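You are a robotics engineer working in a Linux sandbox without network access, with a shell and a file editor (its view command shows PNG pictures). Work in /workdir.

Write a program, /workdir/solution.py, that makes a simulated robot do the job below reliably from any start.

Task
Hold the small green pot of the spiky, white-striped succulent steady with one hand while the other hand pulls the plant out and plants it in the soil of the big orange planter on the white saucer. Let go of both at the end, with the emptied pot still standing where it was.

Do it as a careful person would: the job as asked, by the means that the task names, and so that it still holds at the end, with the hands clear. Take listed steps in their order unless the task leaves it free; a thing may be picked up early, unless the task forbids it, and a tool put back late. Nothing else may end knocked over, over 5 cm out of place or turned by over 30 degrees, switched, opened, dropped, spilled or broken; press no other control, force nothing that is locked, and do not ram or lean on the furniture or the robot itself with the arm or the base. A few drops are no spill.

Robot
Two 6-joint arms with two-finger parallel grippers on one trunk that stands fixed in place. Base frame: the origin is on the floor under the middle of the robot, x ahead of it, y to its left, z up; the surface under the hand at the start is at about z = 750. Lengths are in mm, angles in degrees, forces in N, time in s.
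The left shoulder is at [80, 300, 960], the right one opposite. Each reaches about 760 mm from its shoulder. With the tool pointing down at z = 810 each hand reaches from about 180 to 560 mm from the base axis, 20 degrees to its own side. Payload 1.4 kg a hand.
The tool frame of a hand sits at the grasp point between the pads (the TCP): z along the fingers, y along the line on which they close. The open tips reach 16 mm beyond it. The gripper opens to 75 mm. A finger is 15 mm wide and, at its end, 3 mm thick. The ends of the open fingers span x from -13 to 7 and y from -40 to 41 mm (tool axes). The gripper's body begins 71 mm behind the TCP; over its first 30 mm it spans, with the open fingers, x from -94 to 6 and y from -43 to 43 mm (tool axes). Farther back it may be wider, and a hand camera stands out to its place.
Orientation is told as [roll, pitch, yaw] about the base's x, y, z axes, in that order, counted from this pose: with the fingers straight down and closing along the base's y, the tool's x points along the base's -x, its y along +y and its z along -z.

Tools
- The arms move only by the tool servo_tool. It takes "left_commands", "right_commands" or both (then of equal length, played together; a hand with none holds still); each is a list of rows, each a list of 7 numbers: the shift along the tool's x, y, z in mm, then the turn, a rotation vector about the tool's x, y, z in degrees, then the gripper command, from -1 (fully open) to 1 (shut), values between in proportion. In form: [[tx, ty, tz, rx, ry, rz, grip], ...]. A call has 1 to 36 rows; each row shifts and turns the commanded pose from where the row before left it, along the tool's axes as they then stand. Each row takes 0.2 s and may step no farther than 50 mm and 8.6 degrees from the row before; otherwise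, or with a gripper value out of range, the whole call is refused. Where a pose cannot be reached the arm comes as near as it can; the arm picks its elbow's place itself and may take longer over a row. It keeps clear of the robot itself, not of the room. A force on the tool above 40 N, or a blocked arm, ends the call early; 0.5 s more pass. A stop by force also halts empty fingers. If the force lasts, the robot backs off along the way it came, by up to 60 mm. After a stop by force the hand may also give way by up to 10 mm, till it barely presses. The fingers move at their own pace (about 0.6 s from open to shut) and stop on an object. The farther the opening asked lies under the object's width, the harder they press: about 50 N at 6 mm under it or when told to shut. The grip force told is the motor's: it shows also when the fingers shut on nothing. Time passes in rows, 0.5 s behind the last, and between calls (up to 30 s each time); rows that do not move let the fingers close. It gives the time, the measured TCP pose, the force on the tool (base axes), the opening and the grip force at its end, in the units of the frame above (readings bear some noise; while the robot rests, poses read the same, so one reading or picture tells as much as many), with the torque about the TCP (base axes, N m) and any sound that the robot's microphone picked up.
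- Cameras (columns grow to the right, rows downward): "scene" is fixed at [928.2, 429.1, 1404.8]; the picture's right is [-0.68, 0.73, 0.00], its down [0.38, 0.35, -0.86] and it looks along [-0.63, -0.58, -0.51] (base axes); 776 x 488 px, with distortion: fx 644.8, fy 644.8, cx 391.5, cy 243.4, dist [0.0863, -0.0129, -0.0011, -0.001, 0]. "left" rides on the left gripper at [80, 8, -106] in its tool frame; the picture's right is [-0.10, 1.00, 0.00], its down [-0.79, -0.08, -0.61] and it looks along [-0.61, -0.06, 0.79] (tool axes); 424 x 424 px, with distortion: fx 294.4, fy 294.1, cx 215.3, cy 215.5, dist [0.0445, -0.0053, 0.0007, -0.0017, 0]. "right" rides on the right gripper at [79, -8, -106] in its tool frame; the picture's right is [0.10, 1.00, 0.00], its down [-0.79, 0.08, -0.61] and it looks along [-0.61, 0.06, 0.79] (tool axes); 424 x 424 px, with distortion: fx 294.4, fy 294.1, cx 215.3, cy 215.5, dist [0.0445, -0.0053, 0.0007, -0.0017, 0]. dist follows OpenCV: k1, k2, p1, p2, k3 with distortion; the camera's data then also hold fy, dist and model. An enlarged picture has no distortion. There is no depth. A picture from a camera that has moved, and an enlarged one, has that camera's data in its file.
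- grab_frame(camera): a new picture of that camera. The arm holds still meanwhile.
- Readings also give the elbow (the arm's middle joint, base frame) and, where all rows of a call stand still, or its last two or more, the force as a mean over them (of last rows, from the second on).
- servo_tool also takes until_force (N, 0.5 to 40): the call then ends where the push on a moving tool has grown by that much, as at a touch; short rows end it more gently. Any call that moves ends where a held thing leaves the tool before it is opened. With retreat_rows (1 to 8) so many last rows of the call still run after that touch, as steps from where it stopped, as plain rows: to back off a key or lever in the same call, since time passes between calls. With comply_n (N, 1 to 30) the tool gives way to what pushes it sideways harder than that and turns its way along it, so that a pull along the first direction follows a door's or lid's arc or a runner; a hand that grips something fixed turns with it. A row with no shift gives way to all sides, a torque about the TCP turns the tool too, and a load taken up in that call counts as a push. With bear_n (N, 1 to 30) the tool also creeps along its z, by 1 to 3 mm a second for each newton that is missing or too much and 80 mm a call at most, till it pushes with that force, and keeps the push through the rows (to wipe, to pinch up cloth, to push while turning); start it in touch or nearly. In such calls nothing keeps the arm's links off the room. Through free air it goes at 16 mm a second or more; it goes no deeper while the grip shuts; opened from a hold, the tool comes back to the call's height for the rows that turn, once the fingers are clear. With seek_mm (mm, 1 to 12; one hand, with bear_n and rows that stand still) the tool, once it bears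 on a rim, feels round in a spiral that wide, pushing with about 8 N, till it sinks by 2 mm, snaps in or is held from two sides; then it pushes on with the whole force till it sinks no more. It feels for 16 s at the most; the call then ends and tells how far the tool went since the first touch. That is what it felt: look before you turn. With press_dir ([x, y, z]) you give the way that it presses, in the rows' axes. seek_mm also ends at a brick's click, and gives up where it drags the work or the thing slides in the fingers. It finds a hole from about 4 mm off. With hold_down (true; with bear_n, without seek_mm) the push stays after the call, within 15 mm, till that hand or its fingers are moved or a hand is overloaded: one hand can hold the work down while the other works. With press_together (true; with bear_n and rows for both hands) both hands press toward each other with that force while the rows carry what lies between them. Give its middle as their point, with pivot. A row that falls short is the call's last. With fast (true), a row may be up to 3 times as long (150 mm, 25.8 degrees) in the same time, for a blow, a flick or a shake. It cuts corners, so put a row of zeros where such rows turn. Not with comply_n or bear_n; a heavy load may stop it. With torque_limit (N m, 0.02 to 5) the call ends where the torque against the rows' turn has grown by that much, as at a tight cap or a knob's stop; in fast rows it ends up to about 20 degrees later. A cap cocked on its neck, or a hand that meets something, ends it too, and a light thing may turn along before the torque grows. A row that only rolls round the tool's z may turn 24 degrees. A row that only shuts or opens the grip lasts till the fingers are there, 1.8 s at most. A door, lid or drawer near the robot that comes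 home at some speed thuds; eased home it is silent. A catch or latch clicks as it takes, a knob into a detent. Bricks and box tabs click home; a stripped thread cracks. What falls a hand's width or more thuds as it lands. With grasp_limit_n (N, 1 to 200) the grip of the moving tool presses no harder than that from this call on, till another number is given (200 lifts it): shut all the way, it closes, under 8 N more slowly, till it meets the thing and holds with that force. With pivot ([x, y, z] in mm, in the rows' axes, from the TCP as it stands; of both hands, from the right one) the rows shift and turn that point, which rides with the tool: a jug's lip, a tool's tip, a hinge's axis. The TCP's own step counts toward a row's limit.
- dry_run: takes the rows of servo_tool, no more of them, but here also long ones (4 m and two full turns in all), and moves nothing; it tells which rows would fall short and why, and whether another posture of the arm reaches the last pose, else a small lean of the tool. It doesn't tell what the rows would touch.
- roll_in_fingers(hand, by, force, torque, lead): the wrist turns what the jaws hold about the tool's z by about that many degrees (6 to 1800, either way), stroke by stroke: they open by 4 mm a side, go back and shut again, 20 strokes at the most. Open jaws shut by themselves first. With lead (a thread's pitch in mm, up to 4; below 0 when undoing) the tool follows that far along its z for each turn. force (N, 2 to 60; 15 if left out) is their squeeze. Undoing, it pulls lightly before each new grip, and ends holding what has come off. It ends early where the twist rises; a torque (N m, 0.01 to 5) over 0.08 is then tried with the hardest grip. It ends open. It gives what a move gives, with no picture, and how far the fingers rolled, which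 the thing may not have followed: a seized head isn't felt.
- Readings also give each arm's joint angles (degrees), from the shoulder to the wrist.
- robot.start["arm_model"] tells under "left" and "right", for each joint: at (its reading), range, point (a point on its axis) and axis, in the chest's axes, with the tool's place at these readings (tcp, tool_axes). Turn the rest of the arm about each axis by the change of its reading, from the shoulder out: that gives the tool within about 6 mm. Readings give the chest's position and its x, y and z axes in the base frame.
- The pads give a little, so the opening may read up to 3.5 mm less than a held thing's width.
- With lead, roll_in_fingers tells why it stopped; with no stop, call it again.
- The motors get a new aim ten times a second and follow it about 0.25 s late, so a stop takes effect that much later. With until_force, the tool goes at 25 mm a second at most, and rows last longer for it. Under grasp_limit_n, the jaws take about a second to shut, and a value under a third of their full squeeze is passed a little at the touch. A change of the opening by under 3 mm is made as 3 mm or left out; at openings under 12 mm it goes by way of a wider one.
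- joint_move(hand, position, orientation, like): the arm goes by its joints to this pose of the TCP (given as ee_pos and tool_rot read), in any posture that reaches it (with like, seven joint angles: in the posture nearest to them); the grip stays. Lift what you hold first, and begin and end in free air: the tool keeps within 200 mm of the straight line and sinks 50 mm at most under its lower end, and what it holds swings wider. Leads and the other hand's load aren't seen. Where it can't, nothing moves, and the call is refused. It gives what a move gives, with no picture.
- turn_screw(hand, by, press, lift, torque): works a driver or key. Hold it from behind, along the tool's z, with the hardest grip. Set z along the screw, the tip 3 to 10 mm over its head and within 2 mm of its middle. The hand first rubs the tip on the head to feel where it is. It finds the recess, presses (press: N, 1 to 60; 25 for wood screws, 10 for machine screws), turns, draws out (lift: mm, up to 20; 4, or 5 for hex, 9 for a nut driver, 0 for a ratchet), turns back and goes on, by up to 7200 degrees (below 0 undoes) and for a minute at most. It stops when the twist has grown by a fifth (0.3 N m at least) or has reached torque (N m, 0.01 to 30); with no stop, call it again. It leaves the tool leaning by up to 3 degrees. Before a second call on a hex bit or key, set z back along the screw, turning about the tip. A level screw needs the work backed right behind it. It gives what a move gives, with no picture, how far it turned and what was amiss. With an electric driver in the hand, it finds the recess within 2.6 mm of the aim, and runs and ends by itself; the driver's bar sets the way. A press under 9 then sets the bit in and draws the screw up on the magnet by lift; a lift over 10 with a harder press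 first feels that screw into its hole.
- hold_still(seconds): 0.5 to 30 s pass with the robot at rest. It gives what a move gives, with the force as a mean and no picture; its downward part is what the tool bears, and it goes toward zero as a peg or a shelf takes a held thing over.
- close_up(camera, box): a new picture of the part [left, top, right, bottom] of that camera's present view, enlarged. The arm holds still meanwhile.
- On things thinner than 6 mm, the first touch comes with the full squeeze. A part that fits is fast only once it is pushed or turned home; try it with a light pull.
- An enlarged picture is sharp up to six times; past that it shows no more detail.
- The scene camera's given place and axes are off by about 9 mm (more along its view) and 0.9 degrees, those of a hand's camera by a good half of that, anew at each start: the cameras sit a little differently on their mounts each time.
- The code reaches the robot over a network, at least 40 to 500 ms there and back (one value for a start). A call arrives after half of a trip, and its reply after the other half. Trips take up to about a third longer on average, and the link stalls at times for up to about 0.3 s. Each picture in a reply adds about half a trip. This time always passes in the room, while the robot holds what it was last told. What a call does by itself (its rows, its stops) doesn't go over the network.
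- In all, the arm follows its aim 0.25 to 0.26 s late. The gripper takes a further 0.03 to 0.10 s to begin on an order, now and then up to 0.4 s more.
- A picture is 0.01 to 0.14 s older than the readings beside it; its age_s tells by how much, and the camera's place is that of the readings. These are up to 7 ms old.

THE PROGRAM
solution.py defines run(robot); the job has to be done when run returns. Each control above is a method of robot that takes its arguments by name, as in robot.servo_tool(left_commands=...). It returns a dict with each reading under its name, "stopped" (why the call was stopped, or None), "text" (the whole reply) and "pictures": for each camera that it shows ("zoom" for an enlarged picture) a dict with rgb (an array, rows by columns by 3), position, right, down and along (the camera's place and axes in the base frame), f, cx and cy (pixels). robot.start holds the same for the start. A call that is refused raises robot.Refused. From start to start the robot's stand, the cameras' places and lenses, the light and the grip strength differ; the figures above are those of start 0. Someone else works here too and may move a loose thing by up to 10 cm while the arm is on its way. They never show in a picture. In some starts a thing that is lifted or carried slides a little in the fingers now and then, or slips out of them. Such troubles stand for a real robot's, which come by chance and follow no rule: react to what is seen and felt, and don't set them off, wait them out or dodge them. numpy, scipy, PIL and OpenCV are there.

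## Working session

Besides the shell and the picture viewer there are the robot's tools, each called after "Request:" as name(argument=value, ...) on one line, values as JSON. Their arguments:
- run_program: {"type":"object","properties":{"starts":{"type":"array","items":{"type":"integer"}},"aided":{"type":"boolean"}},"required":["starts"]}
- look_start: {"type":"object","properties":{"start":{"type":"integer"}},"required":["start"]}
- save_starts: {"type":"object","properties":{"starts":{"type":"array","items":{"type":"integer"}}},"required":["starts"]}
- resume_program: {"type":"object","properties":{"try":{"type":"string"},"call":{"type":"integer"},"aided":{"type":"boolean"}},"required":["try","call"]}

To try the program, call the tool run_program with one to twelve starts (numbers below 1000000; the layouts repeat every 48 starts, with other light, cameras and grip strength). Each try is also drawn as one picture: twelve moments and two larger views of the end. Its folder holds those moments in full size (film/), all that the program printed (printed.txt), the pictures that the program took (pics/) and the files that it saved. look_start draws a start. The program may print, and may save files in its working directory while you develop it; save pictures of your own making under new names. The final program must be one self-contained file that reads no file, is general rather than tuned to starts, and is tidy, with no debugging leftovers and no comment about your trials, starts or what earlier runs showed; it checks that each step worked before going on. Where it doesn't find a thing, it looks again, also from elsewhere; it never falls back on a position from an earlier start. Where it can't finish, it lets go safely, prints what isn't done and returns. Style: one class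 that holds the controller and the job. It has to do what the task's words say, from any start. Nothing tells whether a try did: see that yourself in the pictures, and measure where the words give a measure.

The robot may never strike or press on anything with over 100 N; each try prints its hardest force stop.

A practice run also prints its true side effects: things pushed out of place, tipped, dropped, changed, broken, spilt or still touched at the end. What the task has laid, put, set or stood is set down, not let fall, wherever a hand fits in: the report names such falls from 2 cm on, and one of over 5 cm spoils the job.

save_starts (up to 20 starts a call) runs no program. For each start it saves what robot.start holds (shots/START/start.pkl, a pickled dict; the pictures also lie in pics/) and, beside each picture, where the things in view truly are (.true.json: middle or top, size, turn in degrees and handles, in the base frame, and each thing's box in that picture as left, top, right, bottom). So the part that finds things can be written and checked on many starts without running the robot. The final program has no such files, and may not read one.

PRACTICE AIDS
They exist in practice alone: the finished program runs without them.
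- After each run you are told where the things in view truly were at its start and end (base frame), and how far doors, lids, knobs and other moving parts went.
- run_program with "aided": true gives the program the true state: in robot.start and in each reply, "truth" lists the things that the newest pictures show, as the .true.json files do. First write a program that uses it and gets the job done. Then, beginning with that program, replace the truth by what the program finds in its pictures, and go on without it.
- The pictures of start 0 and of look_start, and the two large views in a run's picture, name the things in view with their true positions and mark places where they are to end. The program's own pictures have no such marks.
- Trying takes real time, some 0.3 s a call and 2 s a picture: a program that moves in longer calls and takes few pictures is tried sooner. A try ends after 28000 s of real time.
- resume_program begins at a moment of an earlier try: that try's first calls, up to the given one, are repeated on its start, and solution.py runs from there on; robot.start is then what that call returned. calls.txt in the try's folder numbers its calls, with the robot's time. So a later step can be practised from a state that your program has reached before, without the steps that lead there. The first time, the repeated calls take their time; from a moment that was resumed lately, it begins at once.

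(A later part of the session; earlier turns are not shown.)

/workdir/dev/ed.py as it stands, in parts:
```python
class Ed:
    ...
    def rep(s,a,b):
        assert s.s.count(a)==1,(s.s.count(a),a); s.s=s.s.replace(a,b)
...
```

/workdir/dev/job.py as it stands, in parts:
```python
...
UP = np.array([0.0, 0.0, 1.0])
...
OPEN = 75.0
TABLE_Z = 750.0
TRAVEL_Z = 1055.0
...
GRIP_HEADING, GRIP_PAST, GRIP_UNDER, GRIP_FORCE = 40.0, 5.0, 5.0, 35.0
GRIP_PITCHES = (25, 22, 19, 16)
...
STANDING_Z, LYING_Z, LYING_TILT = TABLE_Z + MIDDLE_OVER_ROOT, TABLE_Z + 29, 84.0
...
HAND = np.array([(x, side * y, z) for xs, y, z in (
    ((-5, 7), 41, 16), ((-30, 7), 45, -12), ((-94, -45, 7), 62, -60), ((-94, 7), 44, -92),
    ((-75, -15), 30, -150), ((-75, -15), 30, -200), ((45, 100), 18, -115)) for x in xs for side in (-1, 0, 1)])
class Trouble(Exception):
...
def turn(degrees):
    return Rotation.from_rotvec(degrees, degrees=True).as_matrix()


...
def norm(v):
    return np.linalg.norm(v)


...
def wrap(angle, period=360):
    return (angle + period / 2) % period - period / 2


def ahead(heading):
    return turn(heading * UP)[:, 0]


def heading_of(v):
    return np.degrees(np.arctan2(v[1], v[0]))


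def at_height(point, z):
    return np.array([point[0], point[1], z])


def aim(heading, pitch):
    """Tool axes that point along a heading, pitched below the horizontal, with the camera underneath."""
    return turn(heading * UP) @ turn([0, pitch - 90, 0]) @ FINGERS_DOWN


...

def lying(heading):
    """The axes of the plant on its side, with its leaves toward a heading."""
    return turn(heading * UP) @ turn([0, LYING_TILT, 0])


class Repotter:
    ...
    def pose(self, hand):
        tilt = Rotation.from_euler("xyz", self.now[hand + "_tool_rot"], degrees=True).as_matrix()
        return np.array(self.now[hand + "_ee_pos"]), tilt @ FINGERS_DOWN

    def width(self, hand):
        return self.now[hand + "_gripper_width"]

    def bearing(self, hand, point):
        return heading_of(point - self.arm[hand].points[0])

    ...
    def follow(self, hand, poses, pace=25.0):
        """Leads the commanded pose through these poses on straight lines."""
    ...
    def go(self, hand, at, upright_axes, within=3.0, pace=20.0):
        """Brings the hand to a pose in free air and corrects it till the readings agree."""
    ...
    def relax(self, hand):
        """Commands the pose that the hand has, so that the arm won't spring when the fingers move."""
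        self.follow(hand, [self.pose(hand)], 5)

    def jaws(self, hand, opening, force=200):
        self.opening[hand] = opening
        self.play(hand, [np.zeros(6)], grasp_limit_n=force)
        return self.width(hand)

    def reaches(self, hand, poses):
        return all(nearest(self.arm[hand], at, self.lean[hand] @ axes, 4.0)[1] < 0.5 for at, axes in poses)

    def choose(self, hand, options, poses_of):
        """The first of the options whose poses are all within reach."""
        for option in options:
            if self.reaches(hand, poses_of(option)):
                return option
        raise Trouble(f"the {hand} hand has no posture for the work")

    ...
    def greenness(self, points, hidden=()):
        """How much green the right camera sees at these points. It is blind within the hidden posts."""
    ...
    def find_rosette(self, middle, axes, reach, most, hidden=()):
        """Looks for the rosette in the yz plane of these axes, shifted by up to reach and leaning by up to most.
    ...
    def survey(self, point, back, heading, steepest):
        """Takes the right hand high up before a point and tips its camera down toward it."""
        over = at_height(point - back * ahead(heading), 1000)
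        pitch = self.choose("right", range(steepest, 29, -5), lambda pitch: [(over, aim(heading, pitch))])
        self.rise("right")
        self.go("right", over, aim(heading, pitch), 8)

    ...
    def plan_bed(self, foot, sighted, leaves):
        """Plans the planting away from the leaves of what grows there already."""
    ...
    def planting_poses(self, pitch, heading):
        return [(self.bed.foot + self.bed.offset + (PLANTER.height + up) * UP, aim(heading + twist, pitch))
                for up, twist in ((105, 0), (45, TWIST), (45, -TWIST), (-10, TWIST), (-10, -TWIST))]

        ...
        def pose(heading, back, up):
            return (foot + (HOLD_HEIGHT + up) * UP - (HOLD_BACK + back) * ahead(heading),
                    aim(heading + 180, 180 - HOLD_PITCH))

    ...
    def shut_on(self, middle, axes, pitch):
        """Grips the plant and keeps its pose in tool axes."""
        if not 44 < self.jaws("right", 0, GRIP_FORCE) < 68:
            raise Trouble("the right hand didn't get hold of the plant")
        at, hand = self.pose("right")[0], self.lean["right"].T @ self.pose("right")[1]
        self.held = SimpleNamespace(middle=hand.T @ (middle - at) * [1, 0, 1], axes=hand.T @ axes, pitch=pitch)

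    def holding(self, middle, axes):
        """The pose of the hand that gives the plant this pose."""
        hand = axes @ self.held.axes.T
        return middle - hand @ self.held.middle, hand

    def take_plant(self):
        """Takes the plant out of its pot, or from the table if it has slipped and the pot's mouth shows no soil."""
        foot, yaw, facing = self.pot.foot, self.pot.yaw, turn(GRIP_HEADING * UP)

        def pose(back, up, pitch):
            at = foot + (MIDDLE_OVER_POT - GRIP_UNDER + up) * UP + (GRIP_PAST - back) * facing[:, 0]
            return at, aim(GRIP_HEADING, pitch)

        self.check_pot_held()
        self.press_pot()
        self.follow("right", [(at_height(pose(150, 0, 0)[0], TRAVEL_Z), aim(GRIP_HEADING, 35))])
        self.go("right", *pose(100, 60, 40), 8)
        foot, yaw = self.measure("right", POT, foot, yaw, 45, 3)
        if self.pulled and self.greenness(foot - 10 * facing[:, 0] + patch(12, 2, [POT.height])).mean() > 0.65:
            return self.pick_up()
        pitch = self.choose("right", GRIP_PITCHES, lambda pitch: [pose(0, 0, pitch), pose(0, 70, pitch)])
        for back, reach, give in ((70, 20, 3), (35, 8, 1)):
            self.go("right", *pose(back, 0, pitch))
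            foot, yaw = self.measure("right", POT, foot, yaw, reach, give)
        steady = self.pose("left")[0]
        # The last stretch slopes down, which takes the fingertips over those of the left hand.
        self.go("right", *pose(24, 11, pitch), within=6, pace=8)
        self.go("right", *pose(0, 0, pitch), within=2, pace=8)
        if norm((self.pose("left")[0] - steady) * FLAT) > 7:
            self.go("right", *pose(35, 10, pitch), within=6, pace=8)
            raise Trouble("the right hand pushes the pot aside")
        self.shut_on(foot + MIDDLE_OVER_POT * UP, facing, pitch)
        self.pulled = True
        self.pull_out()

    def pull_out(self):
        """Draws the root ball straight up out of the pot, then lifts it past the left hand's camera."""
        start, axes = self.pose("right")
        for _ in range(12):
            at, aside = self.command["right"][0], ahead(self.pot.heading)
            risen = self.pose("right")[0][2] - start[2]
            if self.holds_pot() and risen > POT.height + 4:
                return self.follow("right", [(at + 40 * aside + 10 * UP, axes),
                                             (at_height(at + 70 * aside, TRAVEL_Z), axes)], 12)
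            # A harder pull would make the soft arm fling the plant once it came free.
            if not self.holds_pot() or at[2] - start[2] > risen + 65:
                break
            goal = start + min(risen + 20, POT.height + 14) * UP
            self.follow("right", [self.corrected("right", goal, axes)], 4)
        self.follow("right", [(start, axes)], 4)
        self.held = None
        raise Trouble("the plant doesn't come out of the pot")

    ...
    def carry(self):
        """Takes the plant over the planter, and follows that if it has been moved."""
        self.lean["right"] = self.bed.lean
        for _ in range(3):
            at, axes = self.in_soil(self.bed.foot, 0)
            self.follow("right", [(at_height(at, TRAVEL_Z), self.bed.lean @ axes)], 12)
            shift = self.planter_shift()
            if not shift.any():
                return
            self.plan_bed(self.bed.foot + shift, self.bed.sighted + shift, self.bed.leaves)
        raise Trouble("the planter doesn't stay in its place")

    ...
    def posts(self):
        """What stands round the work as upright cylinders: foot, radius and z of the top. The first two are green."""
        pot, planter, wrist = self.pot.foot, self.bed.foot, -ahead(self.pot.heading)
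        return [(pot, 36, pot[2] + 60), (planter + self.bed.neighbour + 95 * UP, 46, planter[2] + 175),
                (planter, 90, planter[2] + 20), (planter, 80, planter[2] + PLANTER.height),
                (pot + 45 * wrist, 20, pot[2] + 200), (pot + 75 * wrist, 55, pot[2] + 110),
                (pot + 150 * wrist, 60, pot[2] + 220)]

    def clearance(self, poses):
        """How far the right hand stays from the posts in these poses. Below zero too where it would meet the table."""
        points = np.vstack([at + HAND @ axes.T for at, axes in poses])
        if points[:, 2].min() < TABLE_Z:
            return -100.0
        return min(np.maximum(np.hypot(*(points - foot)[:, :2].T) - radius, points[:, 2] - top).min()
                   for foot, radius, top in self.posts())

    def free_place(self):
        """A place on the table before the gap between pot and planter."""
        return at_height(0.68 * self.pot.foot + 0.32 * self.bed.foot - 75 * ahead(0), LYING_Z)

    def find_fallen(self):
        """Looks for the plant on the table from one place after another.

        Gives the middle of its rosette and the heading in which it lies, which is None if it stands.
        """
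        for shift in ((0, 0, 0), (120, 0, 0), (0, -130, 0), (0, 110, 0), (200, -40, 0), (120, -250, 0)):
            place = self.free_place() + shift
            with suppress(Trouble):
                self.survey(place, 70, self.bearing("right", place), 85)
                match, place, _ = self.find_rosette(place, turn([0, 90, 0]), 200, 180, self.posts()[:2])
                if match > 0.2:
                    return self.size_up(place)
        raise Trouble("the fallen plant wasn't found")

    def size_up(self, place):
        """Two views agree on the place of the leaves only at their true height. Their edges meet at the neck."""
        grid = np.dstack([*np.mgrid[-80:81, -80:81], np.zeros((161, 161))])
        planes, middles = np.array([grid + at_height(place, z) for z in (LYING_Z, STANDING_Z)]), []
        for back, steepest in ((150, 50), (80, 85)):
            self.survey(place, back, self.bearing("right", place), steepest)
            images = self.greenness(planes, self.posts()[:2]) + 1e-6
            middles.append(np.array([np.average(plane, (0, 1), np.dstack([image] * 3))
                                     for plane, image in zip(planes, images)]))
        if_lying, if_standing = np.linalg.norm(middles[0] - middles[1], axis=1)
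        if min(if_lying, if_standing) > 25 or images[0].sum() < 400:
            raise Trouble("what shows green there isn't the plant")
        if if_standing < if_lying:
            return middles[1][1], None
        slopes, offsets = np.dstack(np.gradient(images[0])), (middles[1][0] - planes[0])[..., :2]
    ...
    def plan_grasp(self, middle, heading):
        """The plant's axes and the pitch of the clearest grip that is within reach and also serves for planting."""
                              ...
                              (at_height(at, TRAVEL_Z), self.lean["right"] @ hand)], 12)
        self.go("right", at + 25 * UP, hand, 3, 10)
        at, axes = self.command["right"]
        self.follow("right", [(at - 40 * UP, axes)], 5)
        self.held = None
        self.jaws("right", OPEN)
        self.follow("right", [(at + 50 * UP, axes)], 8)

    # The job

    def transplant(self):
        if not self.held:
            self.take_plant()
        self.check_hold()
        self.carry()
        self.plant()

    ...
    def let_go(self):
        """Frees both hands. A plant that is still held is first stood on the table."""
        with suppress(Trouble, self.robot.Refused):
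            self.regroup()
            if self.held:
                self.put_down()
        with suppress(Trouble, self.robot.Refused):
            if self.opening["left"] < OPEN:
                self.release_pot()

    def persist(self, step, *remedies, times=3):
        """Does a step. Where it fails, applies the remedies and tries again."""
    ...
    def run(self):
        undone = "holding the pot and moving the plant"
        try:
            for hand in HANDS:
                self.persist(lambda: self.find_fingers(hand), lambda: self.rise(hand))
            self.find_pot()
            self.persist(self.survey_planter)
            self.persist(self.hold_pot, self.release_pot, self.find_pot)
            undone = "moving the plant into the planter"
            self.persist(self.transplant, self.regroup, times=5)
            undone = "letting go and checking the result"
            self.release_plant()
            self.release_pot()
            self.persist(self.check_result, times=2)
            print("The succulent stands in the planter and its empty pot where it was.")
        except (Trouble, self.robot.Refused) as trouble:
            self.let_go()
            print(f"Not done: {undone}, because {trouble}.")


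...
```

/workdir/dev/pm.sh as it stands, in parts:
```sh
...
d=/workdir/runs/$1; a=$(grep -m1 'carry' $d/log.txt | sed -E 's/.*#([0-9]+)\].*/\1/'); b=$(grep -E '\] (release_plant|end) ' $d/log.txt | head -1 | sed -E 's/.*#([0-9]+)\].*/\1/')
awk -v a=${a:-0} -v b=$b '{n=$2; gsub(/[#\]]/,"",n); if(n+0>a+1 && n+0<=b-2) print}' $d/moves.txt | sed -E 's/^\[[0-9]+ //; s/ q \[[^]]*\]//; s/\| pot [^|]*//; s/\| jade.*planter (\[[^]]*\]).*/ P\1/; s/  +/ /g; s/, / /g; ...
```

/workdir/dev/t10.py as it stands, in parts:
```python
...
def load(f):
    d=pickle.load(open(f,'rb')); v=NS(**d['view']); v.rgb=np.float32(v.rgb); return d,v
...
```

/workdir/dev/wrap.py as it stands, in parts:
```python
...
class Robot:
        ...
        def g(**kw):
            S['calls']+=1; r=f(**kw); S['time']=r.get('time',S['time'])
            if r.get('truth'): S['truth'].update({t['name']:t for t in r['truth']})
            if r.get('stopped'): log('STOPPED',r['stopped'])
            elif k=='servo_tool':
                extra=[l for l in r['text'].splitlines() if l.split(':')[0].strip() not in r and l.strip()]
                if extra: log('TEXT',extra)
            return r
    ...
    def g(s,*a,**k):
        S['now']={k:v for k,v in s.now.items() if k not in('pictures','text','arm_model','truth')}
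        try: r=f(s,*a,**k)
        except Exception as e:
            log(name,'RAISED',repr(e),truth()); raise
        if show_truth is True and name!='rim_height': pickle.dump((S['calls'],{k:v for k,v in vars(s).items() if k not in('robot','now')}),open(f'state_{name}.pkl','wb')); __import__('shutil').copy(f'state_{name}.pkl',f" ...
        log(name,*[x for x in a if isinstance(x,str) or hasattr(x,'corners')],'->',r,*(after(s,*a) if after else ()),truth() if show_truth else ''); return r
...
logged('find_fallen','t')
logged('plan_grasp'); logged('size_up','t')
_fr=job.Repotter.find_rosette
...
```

```bash
cd /workdir; cat > dev/exp20.py <<'EOF'
import wrap as W,job,numpy as np,cv2,pickle,glob
from job import *
def run(robot):
    st=robot.start
    model=pickle.load(open(sorted(glob.glob('/workdir/shots/*/start.pkl'))[0],'rb'))
    r=W.Robot(robot); r.start=dict(st,arm_model=model['arm_model']); r.start.setdefault('chest position',model['chest position'])
    s=Repotter(r); s.opening={'left':0,'right':0}
    def tr(x):
        t={t['name']:t for t in x.get('truth') or []}.get('zebra haworthia'); return t and (t['centre'],t['tilt'],t['yaw'])
    at,axes=s.pose('right')
    s.command['right']=(at+20*UP,axes); at=at+20*UP; aside=ahead(-90)
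    P=eval(open('/workdir/dev/params.txt').read()); print(P)
    if 'under' in P: print(s.jaws('right',s.width('right')-P['under'],P.get('force',35)),s.now['right_grip_force'])
    level=axes@turn([0,P.get('level',0),0])
    try:
        s.follow("right", [(at + 40 * aside + 10 * UP, axes),(at + 55 * aside + 50 * UP, level),(at_height(at + 70 * aside, TRAVEL_Z-0), level)], 12)
        s.follow("right", [(at_height(at + 250 * aside, TRAVEL_Z), level)], 12)
    except Trouble as t: print(t)
    print(s.now['time'],s.pose('right')[0],s.pose('right')[1][:,2].round(2).tolist(),s.width('right'),s.now['right_grip_force'],tr(s.now))
    print(tr(robot.grab_frame(camera='scene')))
EOF
python - <<'EOF'
import sys; sys.path.insert(0,'/workdir/dev')
from job import *
print((aim(40,25)@turn([0,25,0]))[:,2])
EOF
echo "dict(level=25)" > dev/params.txt
```

```text
[ 0.49240388  0.41317591 -0.76604444]
```

```bash
cd /workdir; echo "dict(level=-25,under=2)" > dev/params.txt
```

```text
(no output)
```

Request:
resume_program(try="069_start2006", call=64, aided=true)

```text
start 2006: the program ran to its end; ended at 98 s after 3 calls; force stops 0; side effects: pot spare is still touched; haworthia was dropped, not set down; picture: runs/075_start2006/film.png
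truly, at the start (base frame, mm): zebra haworthia nursery pot middle [610.0, 100.0, 779.0], turned -90.0 degrees; zebra haworthia middle [610.0, 98.0, 806.0], turned -90.0 degrees; jade crassula middle [572.0, -101.0, 841.0], turned -90.0 degrees; terracotta-coloured planter middle [615.0, -149.0, 815.0], turned -90.0 degrees; white saucer middle [610.0, -150.0, 761.0], turned -90.0 degrees; metal scoop middle [795.0, 300.0, 771.0], turned 82.0 degrees
truly, at the end (base frame, mm): zebra haworthia nursery pot middle [610.0, 96.0, 779.0], turned -89.0 degrees; zebra haworthia middle [575.0, 62.0, 776.0], turned 153.0 degrees; jade crassula middle [572.0, -101.0, 841.0], turned -90.0 degrees; potting mix tub middle [875.0, 85.0, 785.0], turned -90.0 degrees; terracotta-coloured planter middle [615.0, -149.0, 815.0], turned -90.0 degrees; white saucer middle [610.0, -150.0, 761.0], turned -90.0 degrees; green echeveria middle [905.0, -181.0, 801.0], turned -89.0 degrees; green echeveria nursery pot middle [909.0, -179.0, 779.0], turned -89.0 degrees
{'level': -25, 'under': 2}
56.4 19.2
the move was stopped in row 20 (right hand): the held thing left the tool
98.2 [ 613.5   46.4 1014.4] [0.76, 0.64, 0.06] 53.0 0.1 ([575.0, 62.0, 776.0], 84, 153.0)
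([575.0, 62.0, 776.0], 84, 153.0)
```

```bash
cd /workdir; echo "dict(level=-25)" > dev/params.txt
```

```text
(no output)
```

Request:
resume_program(try="069_start2006", call=64, aided=true)

```text
start 2006: the program ran to its end; ended at 99 s after 2 calls; force stops 0; side effects: pot spare is still touched; haworthia was dropped, not set down; picture: runs/076_start2006/film.png
truly, at the start (base frame, mm): zebra haworthia nursery pot middle [610.0, 100.0, 779.0], turned -90.0 degrees; zebra haworthia middle [610.0, 98.0, 806.0], turned -90.0 degrees; jade crassula middle [572.0, -101.0, 841.0], turned -90.0 degrees; terracotta-coloured planter middle [615.0, -149.0, 815.0], turned -90.0 degrees; white saucer middle [610.0, -150.0, 761.0], turned -90.0 degrees; metal scoop middle [795.0, 300.0, 771.0], turned 82.0 degrees
truly, at the end (base frame, mm): zebra haworthia nursery pot middle [610.0, 96.0, 779.0], turned -89.0 degrees; zebra haworthia middle [637.0, 9.0, 774.0], turned -98.0 degrees; jade crassula middle [572.0, -101.0, 841.0], turned -90.0 degrees; potting mix tub middle [875.0, 85.0, 785.0], turned -90.0 degrees; terracotta-coloured planter middle [615.0, -149.0, 815.0], turned -90.0 degrees; white saucer middle [610.0, -150.0, 761.0], turned -90.0 degrees; green echeveria middle [905.0, -181.0, 801.0], turned -89.0 degrees; green echeveria nursery pot middle [909.0, -179.0, 779.0], turned -89.0 degrees
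{'level': -25}
the move was stopped in row 20 (right hand): the held thing left the tool
98.3 [ 612.8   46.4 1013.7] [0.77, 0.64, 0.04] 0.0 14.1 ([637.0, 9.0, 774.0], 83, -98.0)
([637.0, 9.0, 774.0], 83, -98.0)
```

```bash
cd /workdir; echo "dict(under=0.5,force=8)" > dev/params.txt
```

```text
(no output)
```

Request:
resume_program(try="069_start2006", call=64, aided=true)

```text
start 2006: the program ran to its end; ended at 102 s after 4 calls; force stops 0; side effects: pot spare is still touched; haworthia is still touched; picture: runs/077_start2006/film.png
truly, at the start (base frame, mm): zebra haworthia nursery pot middle [610.0, 100.0, 779.0], turned -90.0 degrees; zebra haworthia middle [610.0, 98.0, 806.0], turned -90.0 degrees; jade crassula middle [572.0, -101.0, 841.0], turned -90.0 degrees; terracotta-coloured planter middle [615.0, -149.0, 815.0], turned -90.0 degrees; white saucer middle [610.0, -150.0, 761.0], turned -90.0 degrees; metal scoop middle [795.0, 300.0, 771.0], turned 82.0 degrees
truly, at the end (base frame, mm): zebra haworthia nursery pot middle [610.0, 96.0, 779.0], turned -89.0 degrees; zebra haworthia middle [608.0, -152.0, 1007.0], turned -90.0 degrees; jade crassula middle [572.0, -101.0, 841.0], turned -90.0 degrees; terracotta-coloured planter middle [615.0, -149.0, 815.0], turned -90.0 degrees; metal scoop middle [795.0, 300.0, 771.0], turned 82.0 degrees; potting mix tub middle [875.0, 85.0, 785.0], turned -90.0 degrees; white saucer middle [610.0, -150.0, 761.0], turned -90.0 degrees; spoon middle [872.0, 300.0, 759.0], turned -84.0 degrees; green echeveria middle [905.0, -181.0, 801.0], turned -89.0 degrees; green echeveria nursery pot middle [909.0, -179.0, 779.0], turned -89.0 degrees; blue echeveria middle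 [971.0, -182.0, 800.0], turned -92.0 degrees; dusty empty nursery pot middle [834.0, -408.0, 773.0], turned -82.0 degrees; blue echeveria nursery pot middle [976.0, -180.0, 779.0], turned -92.0 degrees
{'under': 0.5, 'force': 8}
55.9 58.2
102.0 [ 613.1 -141.1 1041.7] [0.69, 0.61, -0.39] 55.8 58.4 ([608.0, -152.0, 1007.0], 5, -90.0)
([608.0, -152.0, 1007.0], 5, -90.0)
```

```bash
cd /workdir; echo "dict(under=56,force=200)" > dev/params.txt
```

```text
(no output)
```

Request:
resume_program(try="069_start2006", call=64, aided=true)

```text
start 2006: the program ran to its end; ended at 98 s after 3 calls; force stops 0; side effects: haworthia on the floor; pot spare is still touched; haworthia was dropped, not set down; picture: runs/078_start2006/film.png
truly, at the start (base frame, mm): zebra haworthia nursery pot middle [610.0, 100.0, 779.0], turned -90.0 degrees; zebra haworthia middle [610.0, 98.0, 806.0], turned -90.0 degrees; jade crassula middle [572.0, -101.0, 841.0], turned -90.0 degrees; terracotta-coloured planter middle [615.0, -149.0, 815.0], turned -90.0 degrees; white saucer middle [610.0, -150.0, 761.0], turned -90.0 degrees; metal scoop middle [795.0, 300.0, 771.0], turned 82.0 degrees
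truly, at the end (base frame, mm): zebra haworthia nursery pot middle [610.0, 96.0, 779.0], turned -89.0 degrees; zebra haworthia middle [188.0, 208.0, 26.0], turned -112.0 degrees; jade crassula middle [572.0, -101.0, 841.0], turned -90.0 degrees; metal scoop middle [795.0, 300.0, 771.0], turned 82.0 degrees; potting mix tub middle [875.0, 85.0, 785.0], turned -90.0 degrees; terracotta-coloured planter middle [615.0, -149.0, 815.0], turned -90.0 degrees; white saucer middle [610.0, -150.0, 761.0], turned -90.0 degrees; gravel cup middle [965.0, 230.0, 793.0], turned -90.0 degrees; green echeveria middle [905.0, -181.0, 801.0], turned -89.0 degrees; green echeveria nursery pot middle [909.0, -179.0, 779.0], turned -89.0 degrees
{'under': 56, 'force': 200}
55.9 58.2
the move was stopped in row 15 (right hand): the held thing left the tool
97.4 [ 613.9   45.  1017.7] [0.69, 0.61, -0.38] 0.0 46.0 ([185.0, 193.0, 41.0], 74, -116.0)
([186.0, 205.0, 30.0], 80, -117.0)
```

Request:
resume_program(try="069_start2004", call=61, aided=true)

```text
start 2004: the program ran to its end; ended at 95 s after 3 calls; force stops 0; side effects: pot spare is still touched; haworthia was dropped, not set down; picture: runs/079_start2004/film.png
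truly, at the start (base frame, mm): zebra haworthia nursery pot middle [510.0, 100.0, 779.0], turned -90.0 degrees; zebra haworthia middle [510.0, 98.0, 806.0], turned -90.0 degrees; terracotta-coloured planter middle [515.0, -149.0, 815.0], turned -90.0 degrees; jade crassula middle [472.0, -101.0, 841.0], turned -90.0 degrees; white saucer middle [510.0, -150.0, 761.0], turned -90.0 degrees; metal scoop middle [695.0, 300.0, 771.0], turned 82.0 degrees; dusty empty nursery pot middle [734.0, -408.0, 773.0], turned -82.0 degrees; spoon middle [772.0, 300.0, 759.0], turned -84.0 degrees; green echeveria nursery pot middle [809.0, -179.0, 779.0], turned -89.0 degrees; watering jug middle [735.0, 585.0, 822.0], turned 110.0 degrees; potting mix tub middle [775.0, 85.0, 785.0], turned -90.0 degrees
truly, at the end (base frame, mm): zebra haworthia nursery pot middle [512.0, 99.0, 779.0], turned -89.0 degrees; zebra haworthia middle [525.0, 15.0, 776.0], turned 26.0 degrees; jade crassula middle [472.0, -101.0, 841.0], turned -90.0 degrees; terracotta-coloured planter middle [515.0, -149.0, 815.0], turned -90.0 degrees; metal scoop middle [695.0, 300.0, 771.0], turned 82.0 degrees; potting mix tub middle [775.0, 85.0, 785.0], turned -90.0 degrees; white saucer middle [510.0, -150.0, 761.0], turned -90.0 degrees; spoon middle [772.0, 300.0, 759.0], turned -84.0 degrees; gravel cup middle [865.0, 230.0, 793.0], turned -90.0 degrees
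{'under': 56, 'force': 200}
55.9 51.4
the move was stopped in row 5 (right hand): the held thing left the tool
94.7 [516.3  80.1 931.1] [0.71, 0.59, -0.38] 0.0 40.2 ([525.0, 15.0, 776.0], 84, 26.0)
([525.0, 15.0, 776.0], 84, 26.0)
```

```bash
cd /workdir; grep -n -i -E "crush|bruis|squash|damag|broken" -r runs/*/printed.txt | head; grep -l -E "GRIP_FORCE" dev/job_v*.py | xargs grep -h -E "^GRIP_HEADING|GRIP_FORCE =" 
```

```text
GRIP_PITCH, GRIP_HEIGHT, GRIP_PAST, GRIP_FORCE = 25.0, 88.0, 5.0, 25.0
GRIP_HEADING, GRIP_HEIGHT, GRIP_PAST, GRIP_FORCE = 40.0, 88.0, 5.0, 25.0
GRIP_HEADING, GRIP_HEIGHT, GRIP_PAST, GRIP_FORCE = 40.0, 88.0, 5.0, 25.0
GRIP_HEADING, GRIP_PAST, GRIP_FORCE = 40.0, 5.0, 15.0
GRIP_HEADING, GRIP_PAST, GRIP_UNDER, GRIP_FORCE = 40.0, 5.0, 5.0, 35.0
GRIP_HEADING, GRIP_PAST, GRIP_UNDER, GRIP_FORCE = 40.0, 5.0, 5.0, 35.0
GRIP_HEADING, GRIP_PAST, GRIP_UNDER, GRIP_FORCE = 40.0, 5.0, 5.0, 35.0
GRIP_HEADING, GRIP_PAST, GRIP_UNDER, GRIP_FORCE = 40.0, 5.0, 5.0, 35.0
GRIP_HEADING, GRIP_PAST, GRIP_UNDER, GRIP_FORCE = 40.0, 5.0, 5.0, 35.0
```

```bash
cd /workdir/runs; grep -l "forces" */printed.txt; for d in $(grep -l "forces" */printed.txt | xargs -n1 dirname); do cat $d/printed.txt | cut -c1-200; grep -E "force|pitch|STOP" $d/log.txt | sed -E 's/pot \[[^|]*\| //; s/\| jade.*//' | cut -c1-150; done; grep -l topple */printed.txt | while read f; do echo $f $(head -2 $f | cut -c1-160); done; ls 070_start2006/state* 070_start2004/state*; cat ../dev/exp17.py
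```

```text
057_start28/printed.txt
{'folder': '042_start28', 'forces': (15, 8, 5, 3, 2, 1)}
[80 #65] force 15 56.80 plant [410, -7, 890] y-79 t53 z823 
[83 #68] force 8 57.10 plant [410, -7, 890] y-80 t53 z823 
[86 #71] force 5 57.10 plant [410, -7, 890] y-80 t53 z823 
[89 #74] force 3 57.10 plant [411, -7, 890] y-80 t53 z823 
[92 #77] force 2 57.10 plant [418, -3, 885] y-83 t41 z817 
[95 #80] force 1 57.10 plant [417, -5, 882] y-83 t42 z813 
[99 #81] pitch 55 57.10 plant [422, -1, 867] y-90 t17 z803 
[101 #82] pitch 35 57.10 plant [429, 4, 862] y-92 t3 z807 
[103 #83] pitch 25 56.80 plant [428, 6, 858] y-92 t6 z801 
043_start28/printed.txt {'folder': '042_start28', 'topple': 10, 'shift': (0, 0, 0), 'full': True} Trying again: the right hand lost sight of the fallen plant.
044_start28/printed.txt {'folder': '042_start28', 'topple': 10, 'shift': (0, 0, 0), 'full': True} Trying again: the right hand lost sight of the fallen plant.
045_start28/printed.txt {'folder': '042_start28', 'topple': 10, 'shift': (0, 0, 0), 'full': True}
046_start28/printed.txt {'folder': '042_start28', 'topple': 10, 'tip': 60, 'up': -15, 'shift': (40, -10, 0), 'full': True} TROUBLE the right hand can't reach far enough
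047_start28/printed.txt {'folder': '042_start28', 'topple': 10, 'face': 10, 'tip': 60, 'up': -15, 'shift': (40, -10, 0), 'full': True} Trying again: the right hand didn't get hold of the plant.
048_start28/printed.txt {'folder': '042_start28', 'topple': 10, 'face': 10, 'tip': 60, 'up': -15, 'shift': (40, -10, 0), 'full': True} Trying again: the fallen plant is where the right hand can't take it.
058_start28/printed.txt {'folder': '042_start28', 'topple': 140, 'face': 30, 'tip': 55, 'up': -15, 'shift': (10, 0, 0), 'full': True}
070_start2004/state_105.pkl
070_start2004/state_23.pkl
070_start2004/state_39.pkl
070_start2004/state_57.pkl
070_start2004/state_64.pkl
070_start2004/state_66.pkl
070_start2004/state_69.pkl
070_start2004/state_89.pkl
070_start2004/state_94.pkl
070_start2004/state_97.pkl
070_start2004/state_carry.pkl
070_start2004/state_check_hold.pkl
070_start2004/state_check_result.pkl
070_start2004/state_hold_pot.pkl
070_start2004/state_plant.pkl
070_start2004/state_pull_out.pkl
070_start2004/state_release_plant.pkl
070_start2004/state_release_pot.pkl
070_start2004/state_shut_on.pkl
070_start2004/state_survey_planter.pkl
070_start2006/state_101.pkl
070_start2006/state_104.pkl
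070_start2006/state_112.pkl
070_start2006/state_24.pkl
070_start2006/state_43.pkl
070_start2006/state_60.pkl
070_start2006/state_68.pkl
070_start2006/state_70.pkl
070_start2006/state_73.pkl
070_start2006/state_95.pkl
070_start2006/state_carry.pkl
070_start2006/state_check_hold.pkl
070_start2006/state_check_result.pkl
070_start2006/state_hold_pot.pkl
070_start2006/state_plant.pkl
070_start2006/state_pull_out.pkl
070_start2006/state_release_plant.pkl
070_start2006/state_release_pot.pkl
070_start2006/state_shut_on.pkl
070_start2006/state_survey_planter.pkl
import wrap as W,job,numpy as np
from job import *
def run(robot):
    pot=[t for t in robot.start['truth'] if t['name']==W.POTN][0]['centre']
    P=eval(open('/workdir/dev/params.txt').read())[(int(pot[0]),int(pot[1]))]; print(P)
    R=job.Repotter; fp,sp,spot=R.find_pot,R.survey_planter,R.spot; todo=dict(P)
    def find_pot(s):
        fp(s)
        if 'pot' in todo: d=np.array([*todo.pop('pot'),0.]); s.pot.foot=s.pot.foot+d
    def survey_planter(s):
        sp(s)
        if 'bed' in todo: d=np.array([*todo.pop('bed'),0.]); s.bed.foot=s.bed.foot+d; s.bed.sighted=s.bed.sighted+d
    def spot2(s,camera,shape):
        if camera=='scene' and P.get('blind'): return None
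        r=spot(s,camera,shape)
        if shape is PLANTER and 'first' in todo: r=(r[0]+[*todo.pop('first'),0],r[1])
        return r
    R.find_pot,R.survey_planter,R.spot=find_pot,survey_planter,spot2
    try: W.run(robot)
    finally: R.find_pot,R.survey_planter,R.spot=fp,sp,spot
```

```bash
cd /workdir; f=$(ls shots/*/pics/*scene*.true.json | head -1); python - <<EOF
import json
d=json.load(open("$f"))
d=d if isinstance(d,list) else d.get('things',d)
for t in d: print({k:t[k] for k in t if k in('name','centre','size','foot_top_z','middle')})
EOF
```

```text
{'name': 'zebra haworthia nursery pot', 'centre': [510.0, 50.0, 779.0], 'size': [51.0, 51.0, 58.0], 'foot_top_z': [750.0, 808.0]}
{'name': 'zebra haworthia', 'centre': [510.0, 48.0, 806.0], 'size': [63.0, 61.0, 106.0], 'foot_top_z': [753.0, 859.0]}
{'name': 'terracotta-coloured planter', 'centre': [515.0, -199.0, 815.0], 'size': [155.0, 155.0, 121.0], 'foot_top_z': [754.0, 875.0]}
{'name': 'jade crassula', 'centre': [472.0, -151.0, 841.0], 'size': [82.0, 85.0, 167.0], 'foot_top_z': [757.0, 925.0]}
{'name': 'white saucer', 'centre': [510.0, -200.0, 761.0], 'size': [179.0, 176.0, 22.0], 'foot_top_z': [750.0, 772.0]}
{'name': 'metal scoop', 'centre': [695.0, 250.0, 771.0], 'size': [219.0, 75.0, 41.0], 'foot_top_z': [750.0, 791.0]}
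{'name': 'dusty empty nursery pot', 'centre': [734.0, -458.0, 773.0], 'size': [51.0, 51.0, 58.0], 'foot_top_z': [745.0, 801.0]}
{'name': 'watering jug', 'centre': [735.0, 535.0, 822.0], 'size': [173.0, 120.0, 145.0], 'foot_top_z': [750.0, 895.0]}
{'name': 'green echeveria', 'centre': [805.0, -231.0, 801.0], 'size': [72.0, 78.0, 96.0], 'foot_top_z': [753.0, 849.0]}
{'name': 'green echeveria nursery pot', 'centre': [809.0, -229.0, 779.0], 'size': [51.0, 51.0, 58.0], 'foot_top_z': [750.0, 808.0]}
```

```bash
cd /workdir/runs; python - <<'EOF'
import glob,re,collections
rows=[]
for f in sorted(glob.glob('0[3-7]*/log.txt')):
    if int(f[:3])<37: continue
    t=open(f).read()
    if '] start' not in t: continue
    def tilt(k):
        return [int(m) for m in re.findall(r'\] '+k+r' [^\n]*\| plant \[[^\]]*\] y-?\d+ t(\d+)',t)]
    ch,ca,en=tilt('check_hold'),tilt('carry'),tilt('end')
    if ch: rows.append((f.split('/')[0].replace('start','s'),ch[-1],ca[-1] if ca else -1,en[-1] if en else -1))
print(len(rows))
print('check_hold tilt',sorted(collections.Counter(r[1] for r in rows).items()))
print('end tilt',sorted(collections.Counter(r[3] for r in rows).items()))
print([r for r in rows if max(r[1:3])>=9 or r[3]>12])
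EOF
```

```text
45
check_hold tilt [(1, 5), (2, 14), (3, 15), (4, 4), (5, 2), (6, 2), (9, 1), (11, 1), (15, 1)]
end tilt [(0, 1), (2, 2), (3, 3), (4, 9), (5, 12), (6, 1), (7, 2), (8, 2), (9, 3), (10, 2), (11, 2), (12, 3), (13, 1), (19, 1), (57, 1)]
[('039_s30', 3, -1, 19), ('039_s35', 2, -1, 57), ('060_s2', 15, 14, 13), ('062_s1111', 9, 3, 5), ('062_s707', 11, 4, 8)]
```

```bash
cd /workdir/dev; cat > cover.py <<'EOF'
import pickle,glob,time,sys
from job import *
import job
from multiprocessing import Pool
st=pickle.load(open(sorted(glob.glob('/workdir/shots/*/start.pkl'))[0],'rb'))
class R: start=st
def make(px,py):
    s=Repotter(R); pot=np.array([px,py,750.]); foot=pot+[5,-249,4]
    s.pot=SimpleNamespace(foot=pot,heading=-90); s.plan_bed(foot,foot,np.tile([-43.,48,130],(100,1))); return s
def landing(s,rng):
    while 1:
        m=at_height(s.pot.foot+[*rng.normal([-5,-70],45),0],LYING_Z); h=rng.uniform(-180,180)
        pts=[(m-d*ahead(h),r) for d,r in((0,29),(45,22),(65,22))]
        if all(norm((p-s.pot.foot)[:2])>r+24 and norm((p-s.bed.foot)[:2])>r+85 and not(abs((p-s.pot.foot)[0])<60 and (p-s.pot.foot)[1]>-r) for p,r in pts): return m,h
def grasps(s,m,h,depths=(5,-4)):
    a=lying(h)[:,2]; b=s.bearing('right',m); out=[]
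    for dh,p,roll in product((0,-15,15,-30,30),(40,50,60,70,80,90),range(-105,106,15)):
        H=aim(b+dh,p)@turn(roll*UP); t=H.T@a
        if abs(t[1])>0.45 or t[2]>0.65: continue
        for d in depths:
            at=m+H@[3,0,d]
            room=s.clearance([(at-k*H[:,2],H) for k in(0,25,50)])
            if room>0: out.append((room,at,H,t,d)); break
    return sorted(out,key=lambda g:-min(g[0],20)+10*abs(g[3][1]))
def one(i):
    rng=np.random.default_rng(i); px,py=[(510,50),(510,100),(510,150),(560,100),(610,100),(610,150)][i%6]
    s=make(px,py); m,h=landing(s,rng)
    try: s.plan_grasp(m,h); old=1
    except Trouble: old=0
    G=grasps(s,m,h); ok=lambda g:s.reaches('right',[(g[1],g[2]),(g[1]-50*g[2][:,2],g[2])])
    comp=[g for g in G if g[3][0]<0 and -0.75<g[3][2]<-0.27]
    return px,py,(m-s.pot.foot)[:2].round(),round(wrap(h-s.bearing('right',m))),old,int(any(map(ok,comp))),int(any(map(ok,G))),len(G)
if __name__=='__main__':
    with Pool(8) as p: r=p.map(one,range(180))
    print('old, one-stage, any',np.mean([x[4:7] for x in r],0))
    for px in(510,560,610): print(px,np.mean([x[4:7] for x in r if x[0]==px],0).round(2))
    print('no clear grasp',sum(x[7]==0 for x in r))
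    print([(x[0],*map(int,x[2]),x[3],x[7]) for x in r if not x[6]][:50])
EOF
nproc; time OMP_NUM_THREADS=1 python cover.py
```

```text
2
old, one-stage, any [0.05555556 0.00555556 0.52222222]
510 [0.08 0.01 0.67]
560 [0.1  0.   0.37]
610 [0.   0.   0.38]
no clear grasp 40
[(610, -41, -130, -27, 0), (510, 20, -62, 141, 8), (510, -5, -57, 62, 2), (610, -28, -83, 119, 21), (610, 19, -86, -142, 0), (610, 45, -55, -13, 0), (510, -24, -121, -107, 0), (510, 15, -105, -55, 15), (510, -34, -119, 160, 0), (610, -68, -124, -178, 0), (610, 20, -60, -168, 0), (560, 51, -35, -170, 0), (510, 24, -99, 134, 21), (560, 13, -95, 116, 21), (610, -7, -127, -119, 0), (560, 13, -62, 24, 0), (610, -56, -118, 129, 0), (610, 18, -130, -84, 5), (510, 46, -33, 89, 24), (560, 33, -77, 69, 25), (610, 28, -123, -175, 0), (560, -31, -98, -121, 0), (610, 0, -106, -93, 9), (510, 62, -123, 176, 0), (610, -6, -112, -154, 6), (510, -31, -118, -58, 0), (510, -24, -111, 115, 4), (610, -55, -61, -83, 19), (510, 79, -31, 24, 31), (560, 27, -55, 98, 29), (610, -9, -116, -92, 4), (610, -23, -53, 111, 0), (510, 6, -61, 23, 0), (510, 23, -103, 120, 11), (560, -57, -94, 103, 7), (610, 73, -24, -133, 0), (510, 53, -120, -42, 0), (560, 65, -100, -140, 15), (610, -28, -82, 48, 5), (560, 45, -107, -43, 23), (610, 41, -47, 49, 2), (610, 0, -93, -41, 26), (510, -27, -131, -86, 0), (510, -54, -126, 167, 0), (610, 28, -84, 120, 38), (510, 45, -128, -143, 8), (510, -5, -70, 51, 0), (560, -12, -123, -32, 0), (610, 35, -55, -166, 0), (610, 75, -138, -179, 0)]
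real	1m7.064s
user	2m8.456s
sys	0m0.423s
```

```bash
cd /workdir/dev; cat ed.py; cat > e1.py <<'EOF'
from ed import Ed
with Ed() as e:
    e.rep('''def lying(heading):
    """The axes of the plant on its side, with its leaves toward a heading."""
    return turn(heading * UP) @ turn([0, LYING_TILT, 0])
''','''def tipped(heading, tilt):
    """The axes of the plant when its leaves are tipped toward a heading."""
    return turn(heading * UP) @ turn([0, tilt, 0])
''')
    e.rep('''    def take_plant(self):''','''    def levelled(self, axes):
        """These axes with the fingers level. A plant that slips then drops straight, not off the table."""
        return axes @ turn([0, -min(self.held.pitch, GRIP_PITCHES[0]), 0])

    def take_plant(self):''')
    e.rep('''                return self.follow("right", [(at + 40 * aside + 10 * UP, axes),
                                             (at_height(at + 70 * aside, TRAVEL_Z), axes)], 12)''',
'''                return self.follow("right", [(at + 40 * aside + 25 * UP, self.levelled(axes)),
                                             (at_height(at + 70 * aside, TRAVEL_Z), self.levelled(axes))], 12)''')
    e.rep('''[(at_height(at, TRAVEL_Z), self.bed.lean @ axes)], 12)''','''[(at_height(at, TRAVEL_Z), self.bed.lean @ self.levelled(axes))], 12)''')
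    s=open('job.py').read()
    a=s.index('    def clearance(self, poses):'); b=s.index('    # The job')
    e.rep(s[a:b],'''    def clearance(self, poses):
        """How far the right hand stays from the posts in these poses. Its fingertips may bear on the table."""
        points = np.vstack([at + HAND @ axes.T for at, axes in poses])
        if points[:, 2].min() < TABLE_Z - 12:
            return -100.0
        return min(np.maximum(np.hypot(*(points - foot)[:, :2].T) - radius, points[:, 2] - top).min()
                   for foot, radius, top in self.posts())

    def free_places(self):
        """Places on the table: before the gap between pot and planter, and past the planter, near the right arm."""
        return (at_height(0.68 * self.pot.foot + 0.32 * self.bed.foot - 75 * ahead(0), LYING_Z),
                at_height(self.bed.foot + 230 * ahead(-108), LYING_Z))

    def find_fallen(self):
        """Looks for the plant on the table from one place after another. Gives its middle, heading and tilt."""
        gap, near = self.free_places()
        for place in [gap, near] + [gap + (x, y, 0) for x, y in ((120, 0), (0, -130), (0, 110), (200, -40))]:
            with suppress(Trouble):
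                self.survey(place, 70, self.bearing("right", place), 85)
                match, place, _ = self.find_rosette(place, tipped(0, 90), 200, 180, self.posts()[:2])
                if match > 0.2:
                    return self.size_up(place)
        raise Trouble("the fallen plant wasn't found")

    def leaves_at(self, place, heights):
        """Lays the green that the right camera sees round a place on level planes. Gives its middles and images."""
        grid = np.dstack([*np.mgrid[-70:71, -70:71], np.zeros((141, 141))])
        planes = np.array([grid + at_height(place, z) for z in heights])
        images = self.greenness(planes, self.posts()[:2]) * (np.linalg.norm(grid, axis=2) < 70)
        if images.sum((1, 2)).max() < 400:
            raise Trouble("the fallen plant is out of sight")
        return np.array([np.average(plane, (0, 1), np.dstack([image + 1e-6] * 3))
                         for plane, image in zip(planes, images)]), planes, images

    def size_up(self, place):
        """Two views agree on the place of the leaves only at their true height. Their edges meet at the neck."""
        sights = []
        for back, steepest in ((150, 50), (80, 85)):
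            self.survey(place, back, self.bearing("right", place), steepest)
            sights.append(self.leaves_at(place, (LYING_Z, STANDING_Z)))
        (first, _, _), (middles, planes, images) = sights
        if_lying, if_standing = np.linalg.norm(middles - first, axis=1)
        if min(if_lying, if_standing) > 25:
            raise Trouble("what shows green there isn't the plant")
        if if_standing < if_lying:
            return middles[1], self.bearing("right", place), 0.0
        slopes, offsets = np.dstack(np.gradient(images[0])), (middles[0] - planes[0])[..., :2]
        from_neck = np.linalg.lstsq(slopes.reshape(-1, 2), (slopes * offsets).sum(2).ravel(), rcond=None)[0]
        return middles[0], heading_of(from_neck), LYING_TILT

    def approach(self, middle, hand):
        """The poses by which a hand with these axes comes to grip the rosette: from above, then along its fingers."""
        at = middle + hand @ [GRIP_UNDER, 0, GRIP_PAST]
        return [(at - back * hand[:, 2] + up * UP, hand) for back, up in ((45, 35), (45, 0), (12, 0), (0, 0))]

    def plan_grip(self, middle, axes):
        """The clearest grip within reach, if possible one that serves for planting too."""
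        grips = []
        for spin, pitch, roll in product(range(-30, 31, 15), range(-45, 56, 10), (0, -20, 20, 180, 160, 200)):
            facing = axes @ turn(spin * UP)
            hand, fit = facing @ aim(0, pitch) @ turn(roll * UP), roll == 0 and 25 <= pitch <= 45
            room = self.clearance(self.approach(middle, hand))
            if room > -4 and hand[2, 2] < -0.5:
                grips.append(SimpleNamespace(facing=facing, pitch=pitch, hand=hand, fit=fit, cost=(
                    abs(spin) / 4 + abs(wrap(roll, 180)) / 4 - 30 * fit - min(room, 15) + 15 * hand[2, 2])))
        return self.choose("right", sorted(grips, key=lambda grip: grip.cost), lambda grip: self.approach(
            middle, grip.hand)[::-3] + grip.fit * self.planting_poses(grip.pitch, self.bed.heading))

    def pick_up(self):
        """Takes the plant up from the table. One that lies badly is first laid down across the arm's line."""
        middle, heading, tilt = self.find_fallen()
        grip, (gap, near) = self.plan_grip(middle, tipped(heading, tilt)), self.free_places()
        above, hand = self.approach(middle, grip.hand)[0]
        self.follow("right", [(above + 50 * UP - 30 * ahead(self.bearing("right", above)), self.lean["right"] @ hand)])
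        for _ in range(2):
            self.go("right", *self.approach(middle, hand)[0], 3, 10)
            middle = self.leaves_at(middle, [middle[2]])[0][0]
        for pose in self.approach(middle, hand)[1:3]:
            self.go("right", *pose, 3, 8)
        at, axes = self.command["right"]
        self.follow("right", [(at + 12 * hand[:, 2], axes)], 4)
        self.shut_on(middle, grip.facing, grip.pitch)
        self.follow("right", [(at + 75 * UP - 20 * ahead(self.bearing("right", at)), axes),
                              (at_height(gap, TRAVEL_Z), aim(self.bearing("right", gap), 40))], 10)
        if not grip.fit:
            near = at_height(near, middle[2])
            poses = [tipped(self.bearing("right", near) + h, tilt) for h in (100, -100, 80, -80, 120, -120, 50, -50, 0)]
            self.put_down(near, self.choose("right", poses, lambda axes: [self.holding(near, axes)]))
            raise Trouble("the plant had to be laid down for a better grip")

    def put_down(self, middle, plant_axes):
        """Sets the plant down on the table in this pose and lets go."""
        at, hand = self.holding(middle, plant_axes)
        here, axes = self.command["right"]
        self.follow("right", [(at_height(here, TRAVEL_Z), axes), (at_height(at, TRAVEL_Z), aim(0, 40))], 12)
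        self.go("right", at + 70 * UP, hand, 8, 12)
        self.go("right", at + 20 * UP, hand, 3, 10)
        at, axes = self.command["right"]
        self.follow("right", [(at - 32 * UP, axes)], 5)
        self.held = None
        self.relax("right")
        self.jaws("right", OPEN)
        self.follow("right", [(at + 50 * UP, axes)], 8)
        self.follow("right", [(at_height(at, 1000), aim(0, 50))], 15)

''')
    e.rep('''                self.put_down()''','''                self.put_down(at_height(self.free_places()[0], STANDING_Z), tipped(GRIP_HEADING, 0))''')
    e.rep("self.persist(self.transplant, self.regroup, times=5)","self.persist(self.transplant, self.regroup, times=7)")
EOF
python e1.py; sed -i "s/logged('plan_grasp')/logged('plan_grip',after=lambda s,*a:())/" wrap.py
cat > cover.py <<'EOF'
import pickle,glob,time,sys
from job import *
import job
from multiprocessing import Pool
st=pickle.load(open(sorted(glob.glob('/workdir/shots/*/start.pkl'))[0],'rb'))
class R: start=st
L=[(510,50),(510,100),(510,150),(560,100),(610,100),(610,150)]
def make(px,py):
    s=Repotter(R); pot=np.array([px,py,750.]); foot=pot+[5,-249,4]
    s.pot=SimpleNamespace(foot=pot,heading=-90); s.plan_bed(foot,foot,np.tile([-43.,48,130],(100,1))); return s
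def landing(s,rng):
    while 1:
        m=at_height(s.pot.foot+[*rng.normal([-5,-70],45),0],LYING_Z); h=rng.uniform(-180,180)
        pts=[(m-d*ahead(h),r) for d,r in((0,29),(45,22),(65,22))]
        if all(norm((p-s.pot.foot)[:2])>r+24 and norm((p-s.bed.foot)[:2])>r+85 and not(abs((p-s.pot.foot)[0])<60 and (p-s.pot.foot)[1]>-r) for p,r in pts): return m,h
def one(i):
    rng=np.random.default_rng(i); px,py=L[i%6]
    s=make(px,py); m,h=landing(s,rng); t=time.time()
    try: g=s.plan_grip(m,tipped(h,84))
    except Trouble: g=None
    lay=None
    if g and not g.fit:
        s.held=SimpleNamespace(middle=np.array([-5,0,-5.]),axes=g.hand.T@g.facing,pitch=g.pitch); near=s.free_places()[1]
        try: lay=s.choose('right',(100,-100,80,-80,120,-120,50,-50,0),lambda h:[s.holding(near,tipped(s.bearing('right',near)+h,84))])
        except Trouble: lay='no'
    return px,py,(m-s.pot.foot)[:2].round(),round(wrap(h-s.bearing('right',m))),int(bool(g and g.fit)),int(bool(g)),time.time()-t,lay
def second(a):
    s=make(*L[a]); near=s.free_places()[1]; out=[]
    for h in range(-140,141,20):
        try: g=s.plan_grip(near,tipped(s.bearing('right',near)+h,84)); out.append(f"{h}:{g.pitch if g.fit else '-'}")
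        except Trouble: out.append(f'{h}:x')
    return L[a],near.round(),' '.join(out)
if __name__=='__main__':
    import collections
    with Pool(2) as p:
        for x in p.map(second,range(6)): print(*x)
        r=p.map(one,range(120))
    print('one-stage, any, time',np.mean([x[4:7] for x in r],0),max(x[6] for x in r))
    for px in(510,560,610): print(px,np.mean([x[4:6] for x in r if x[0]==px],0).round(2))
    print(collections.Counter(x[7] for x in r))
    print([(x[0],*map(int,x[2]),x[3]) for x in r if not x[5]][:40])
EOF
time OMP_NUM_THREADS=1 python cover.py
```

```text
class Ed:
    def __init__(s,f='/workdir/dev/job.py'): s.f=f; s.s=open(f).read()
    def rep(s,a,b):
        assert s.s.count(a)==1,(s.s.count(a),a); s.s=s.s.replace(a,b)
    def cut(s,a,b,new):
        i=s.s.index(a); j=s.s.index(b,i) if b else len(s.s); s.s=s.s[:i]+new+s.s[j:]
    def __enter__(s): return s
    def __exit__(s,t,*a):
        if t is None: open(s.f,'w').write(s.s)
(510, 50) [ 444. -418.  779.] -140:- -120:25 -100:25 -80:25 -60:25 -40:25 -20:- 0:- 20:- 40:25 60:25 80:25 100:25 120:25 140:-
(510, 100) [ 444. -368.  779.] -140:- -120:25 -100:25 -80:25 -60:25 -40:25 -20:- 0:- 20:- 40:25 60:25 80:25 100:25 120:25 140:-
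(510, 150) [ 444. -318.  779.] -140:- -120:25 -100:25 -80:25 -60:25 -40:25 -20:25 0:- 20:25 40:25 60:25 80:25 100:25 120:25 140:-
(560, 100) [ 494. -368.  779.] -140:- -120:25 -100:25 -80:25 -60:25 -40:25 -20:- 0:- 20:- 40:25 60:25 80:25 100:25 120:25 140:-
(610, 100) [ 544. -368.  779.] -140:- -120:25 -100:25 -80:25 -60:25 -40:- -20:- 0:- 20:- 40:- 60:25 80:25 100:25 120:25 140:-
(610, 150) [ 544. -318.  779.] -140:- -120:25 -100:25 -80:25 -60:25 -40:- -20:- 0:- 20:- 40:- 60:25 80:25 100:25 120:25 140:-
one-stage, any, time [0.06666667 0.70833333 1.43668648] 7.25352668762207
510 [0.1  0.85]
560 [0.1  0.65]
610 [0.   0.52]
Counter({100: 63, None: 43, 80: 8, -100: 6})
[(610, -41, -130, -27), (610, 7, -81, -161), (610, 19, -86, -142), (610, 45, -55, -13), (510, -34, -119, 160), (610, -68, -124, -178), (610, 20, -60, -168), (560, 51, -35, -170), (610, -7, -127, -119), (560, 13, -62, 24), (610, 18, -130, -84), (510, -4, -61, -66), (560, 33, -77, 69), (610, 28, -123, -175), (610, 0, -106, -93), (560, 55, -63, -155), (610, -6, -112, -154), (510, 79, -31, 24), (610, -23, -53, 111), (510, 6, -61, 23), (610, 73, -24, -133), (560, 65, -100, -140), (610, 41, -47, 49), (510, -54, -126, 167), (610, 28, -84, 120), (510, 45, -128, -143), (510, -5, -70, 51), (560, -12, -123, -32), (610, 35, -55, -166), (610, 75, -138, -179), (510, 127, -68, -164), (510, 6, -64, 36), (610, 67, -46, -161), (560, 17, -115, -95), (610, -15, -63, 153)]
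real	2m7.414s
user	3m56.305s
sys	0m0.317s
```

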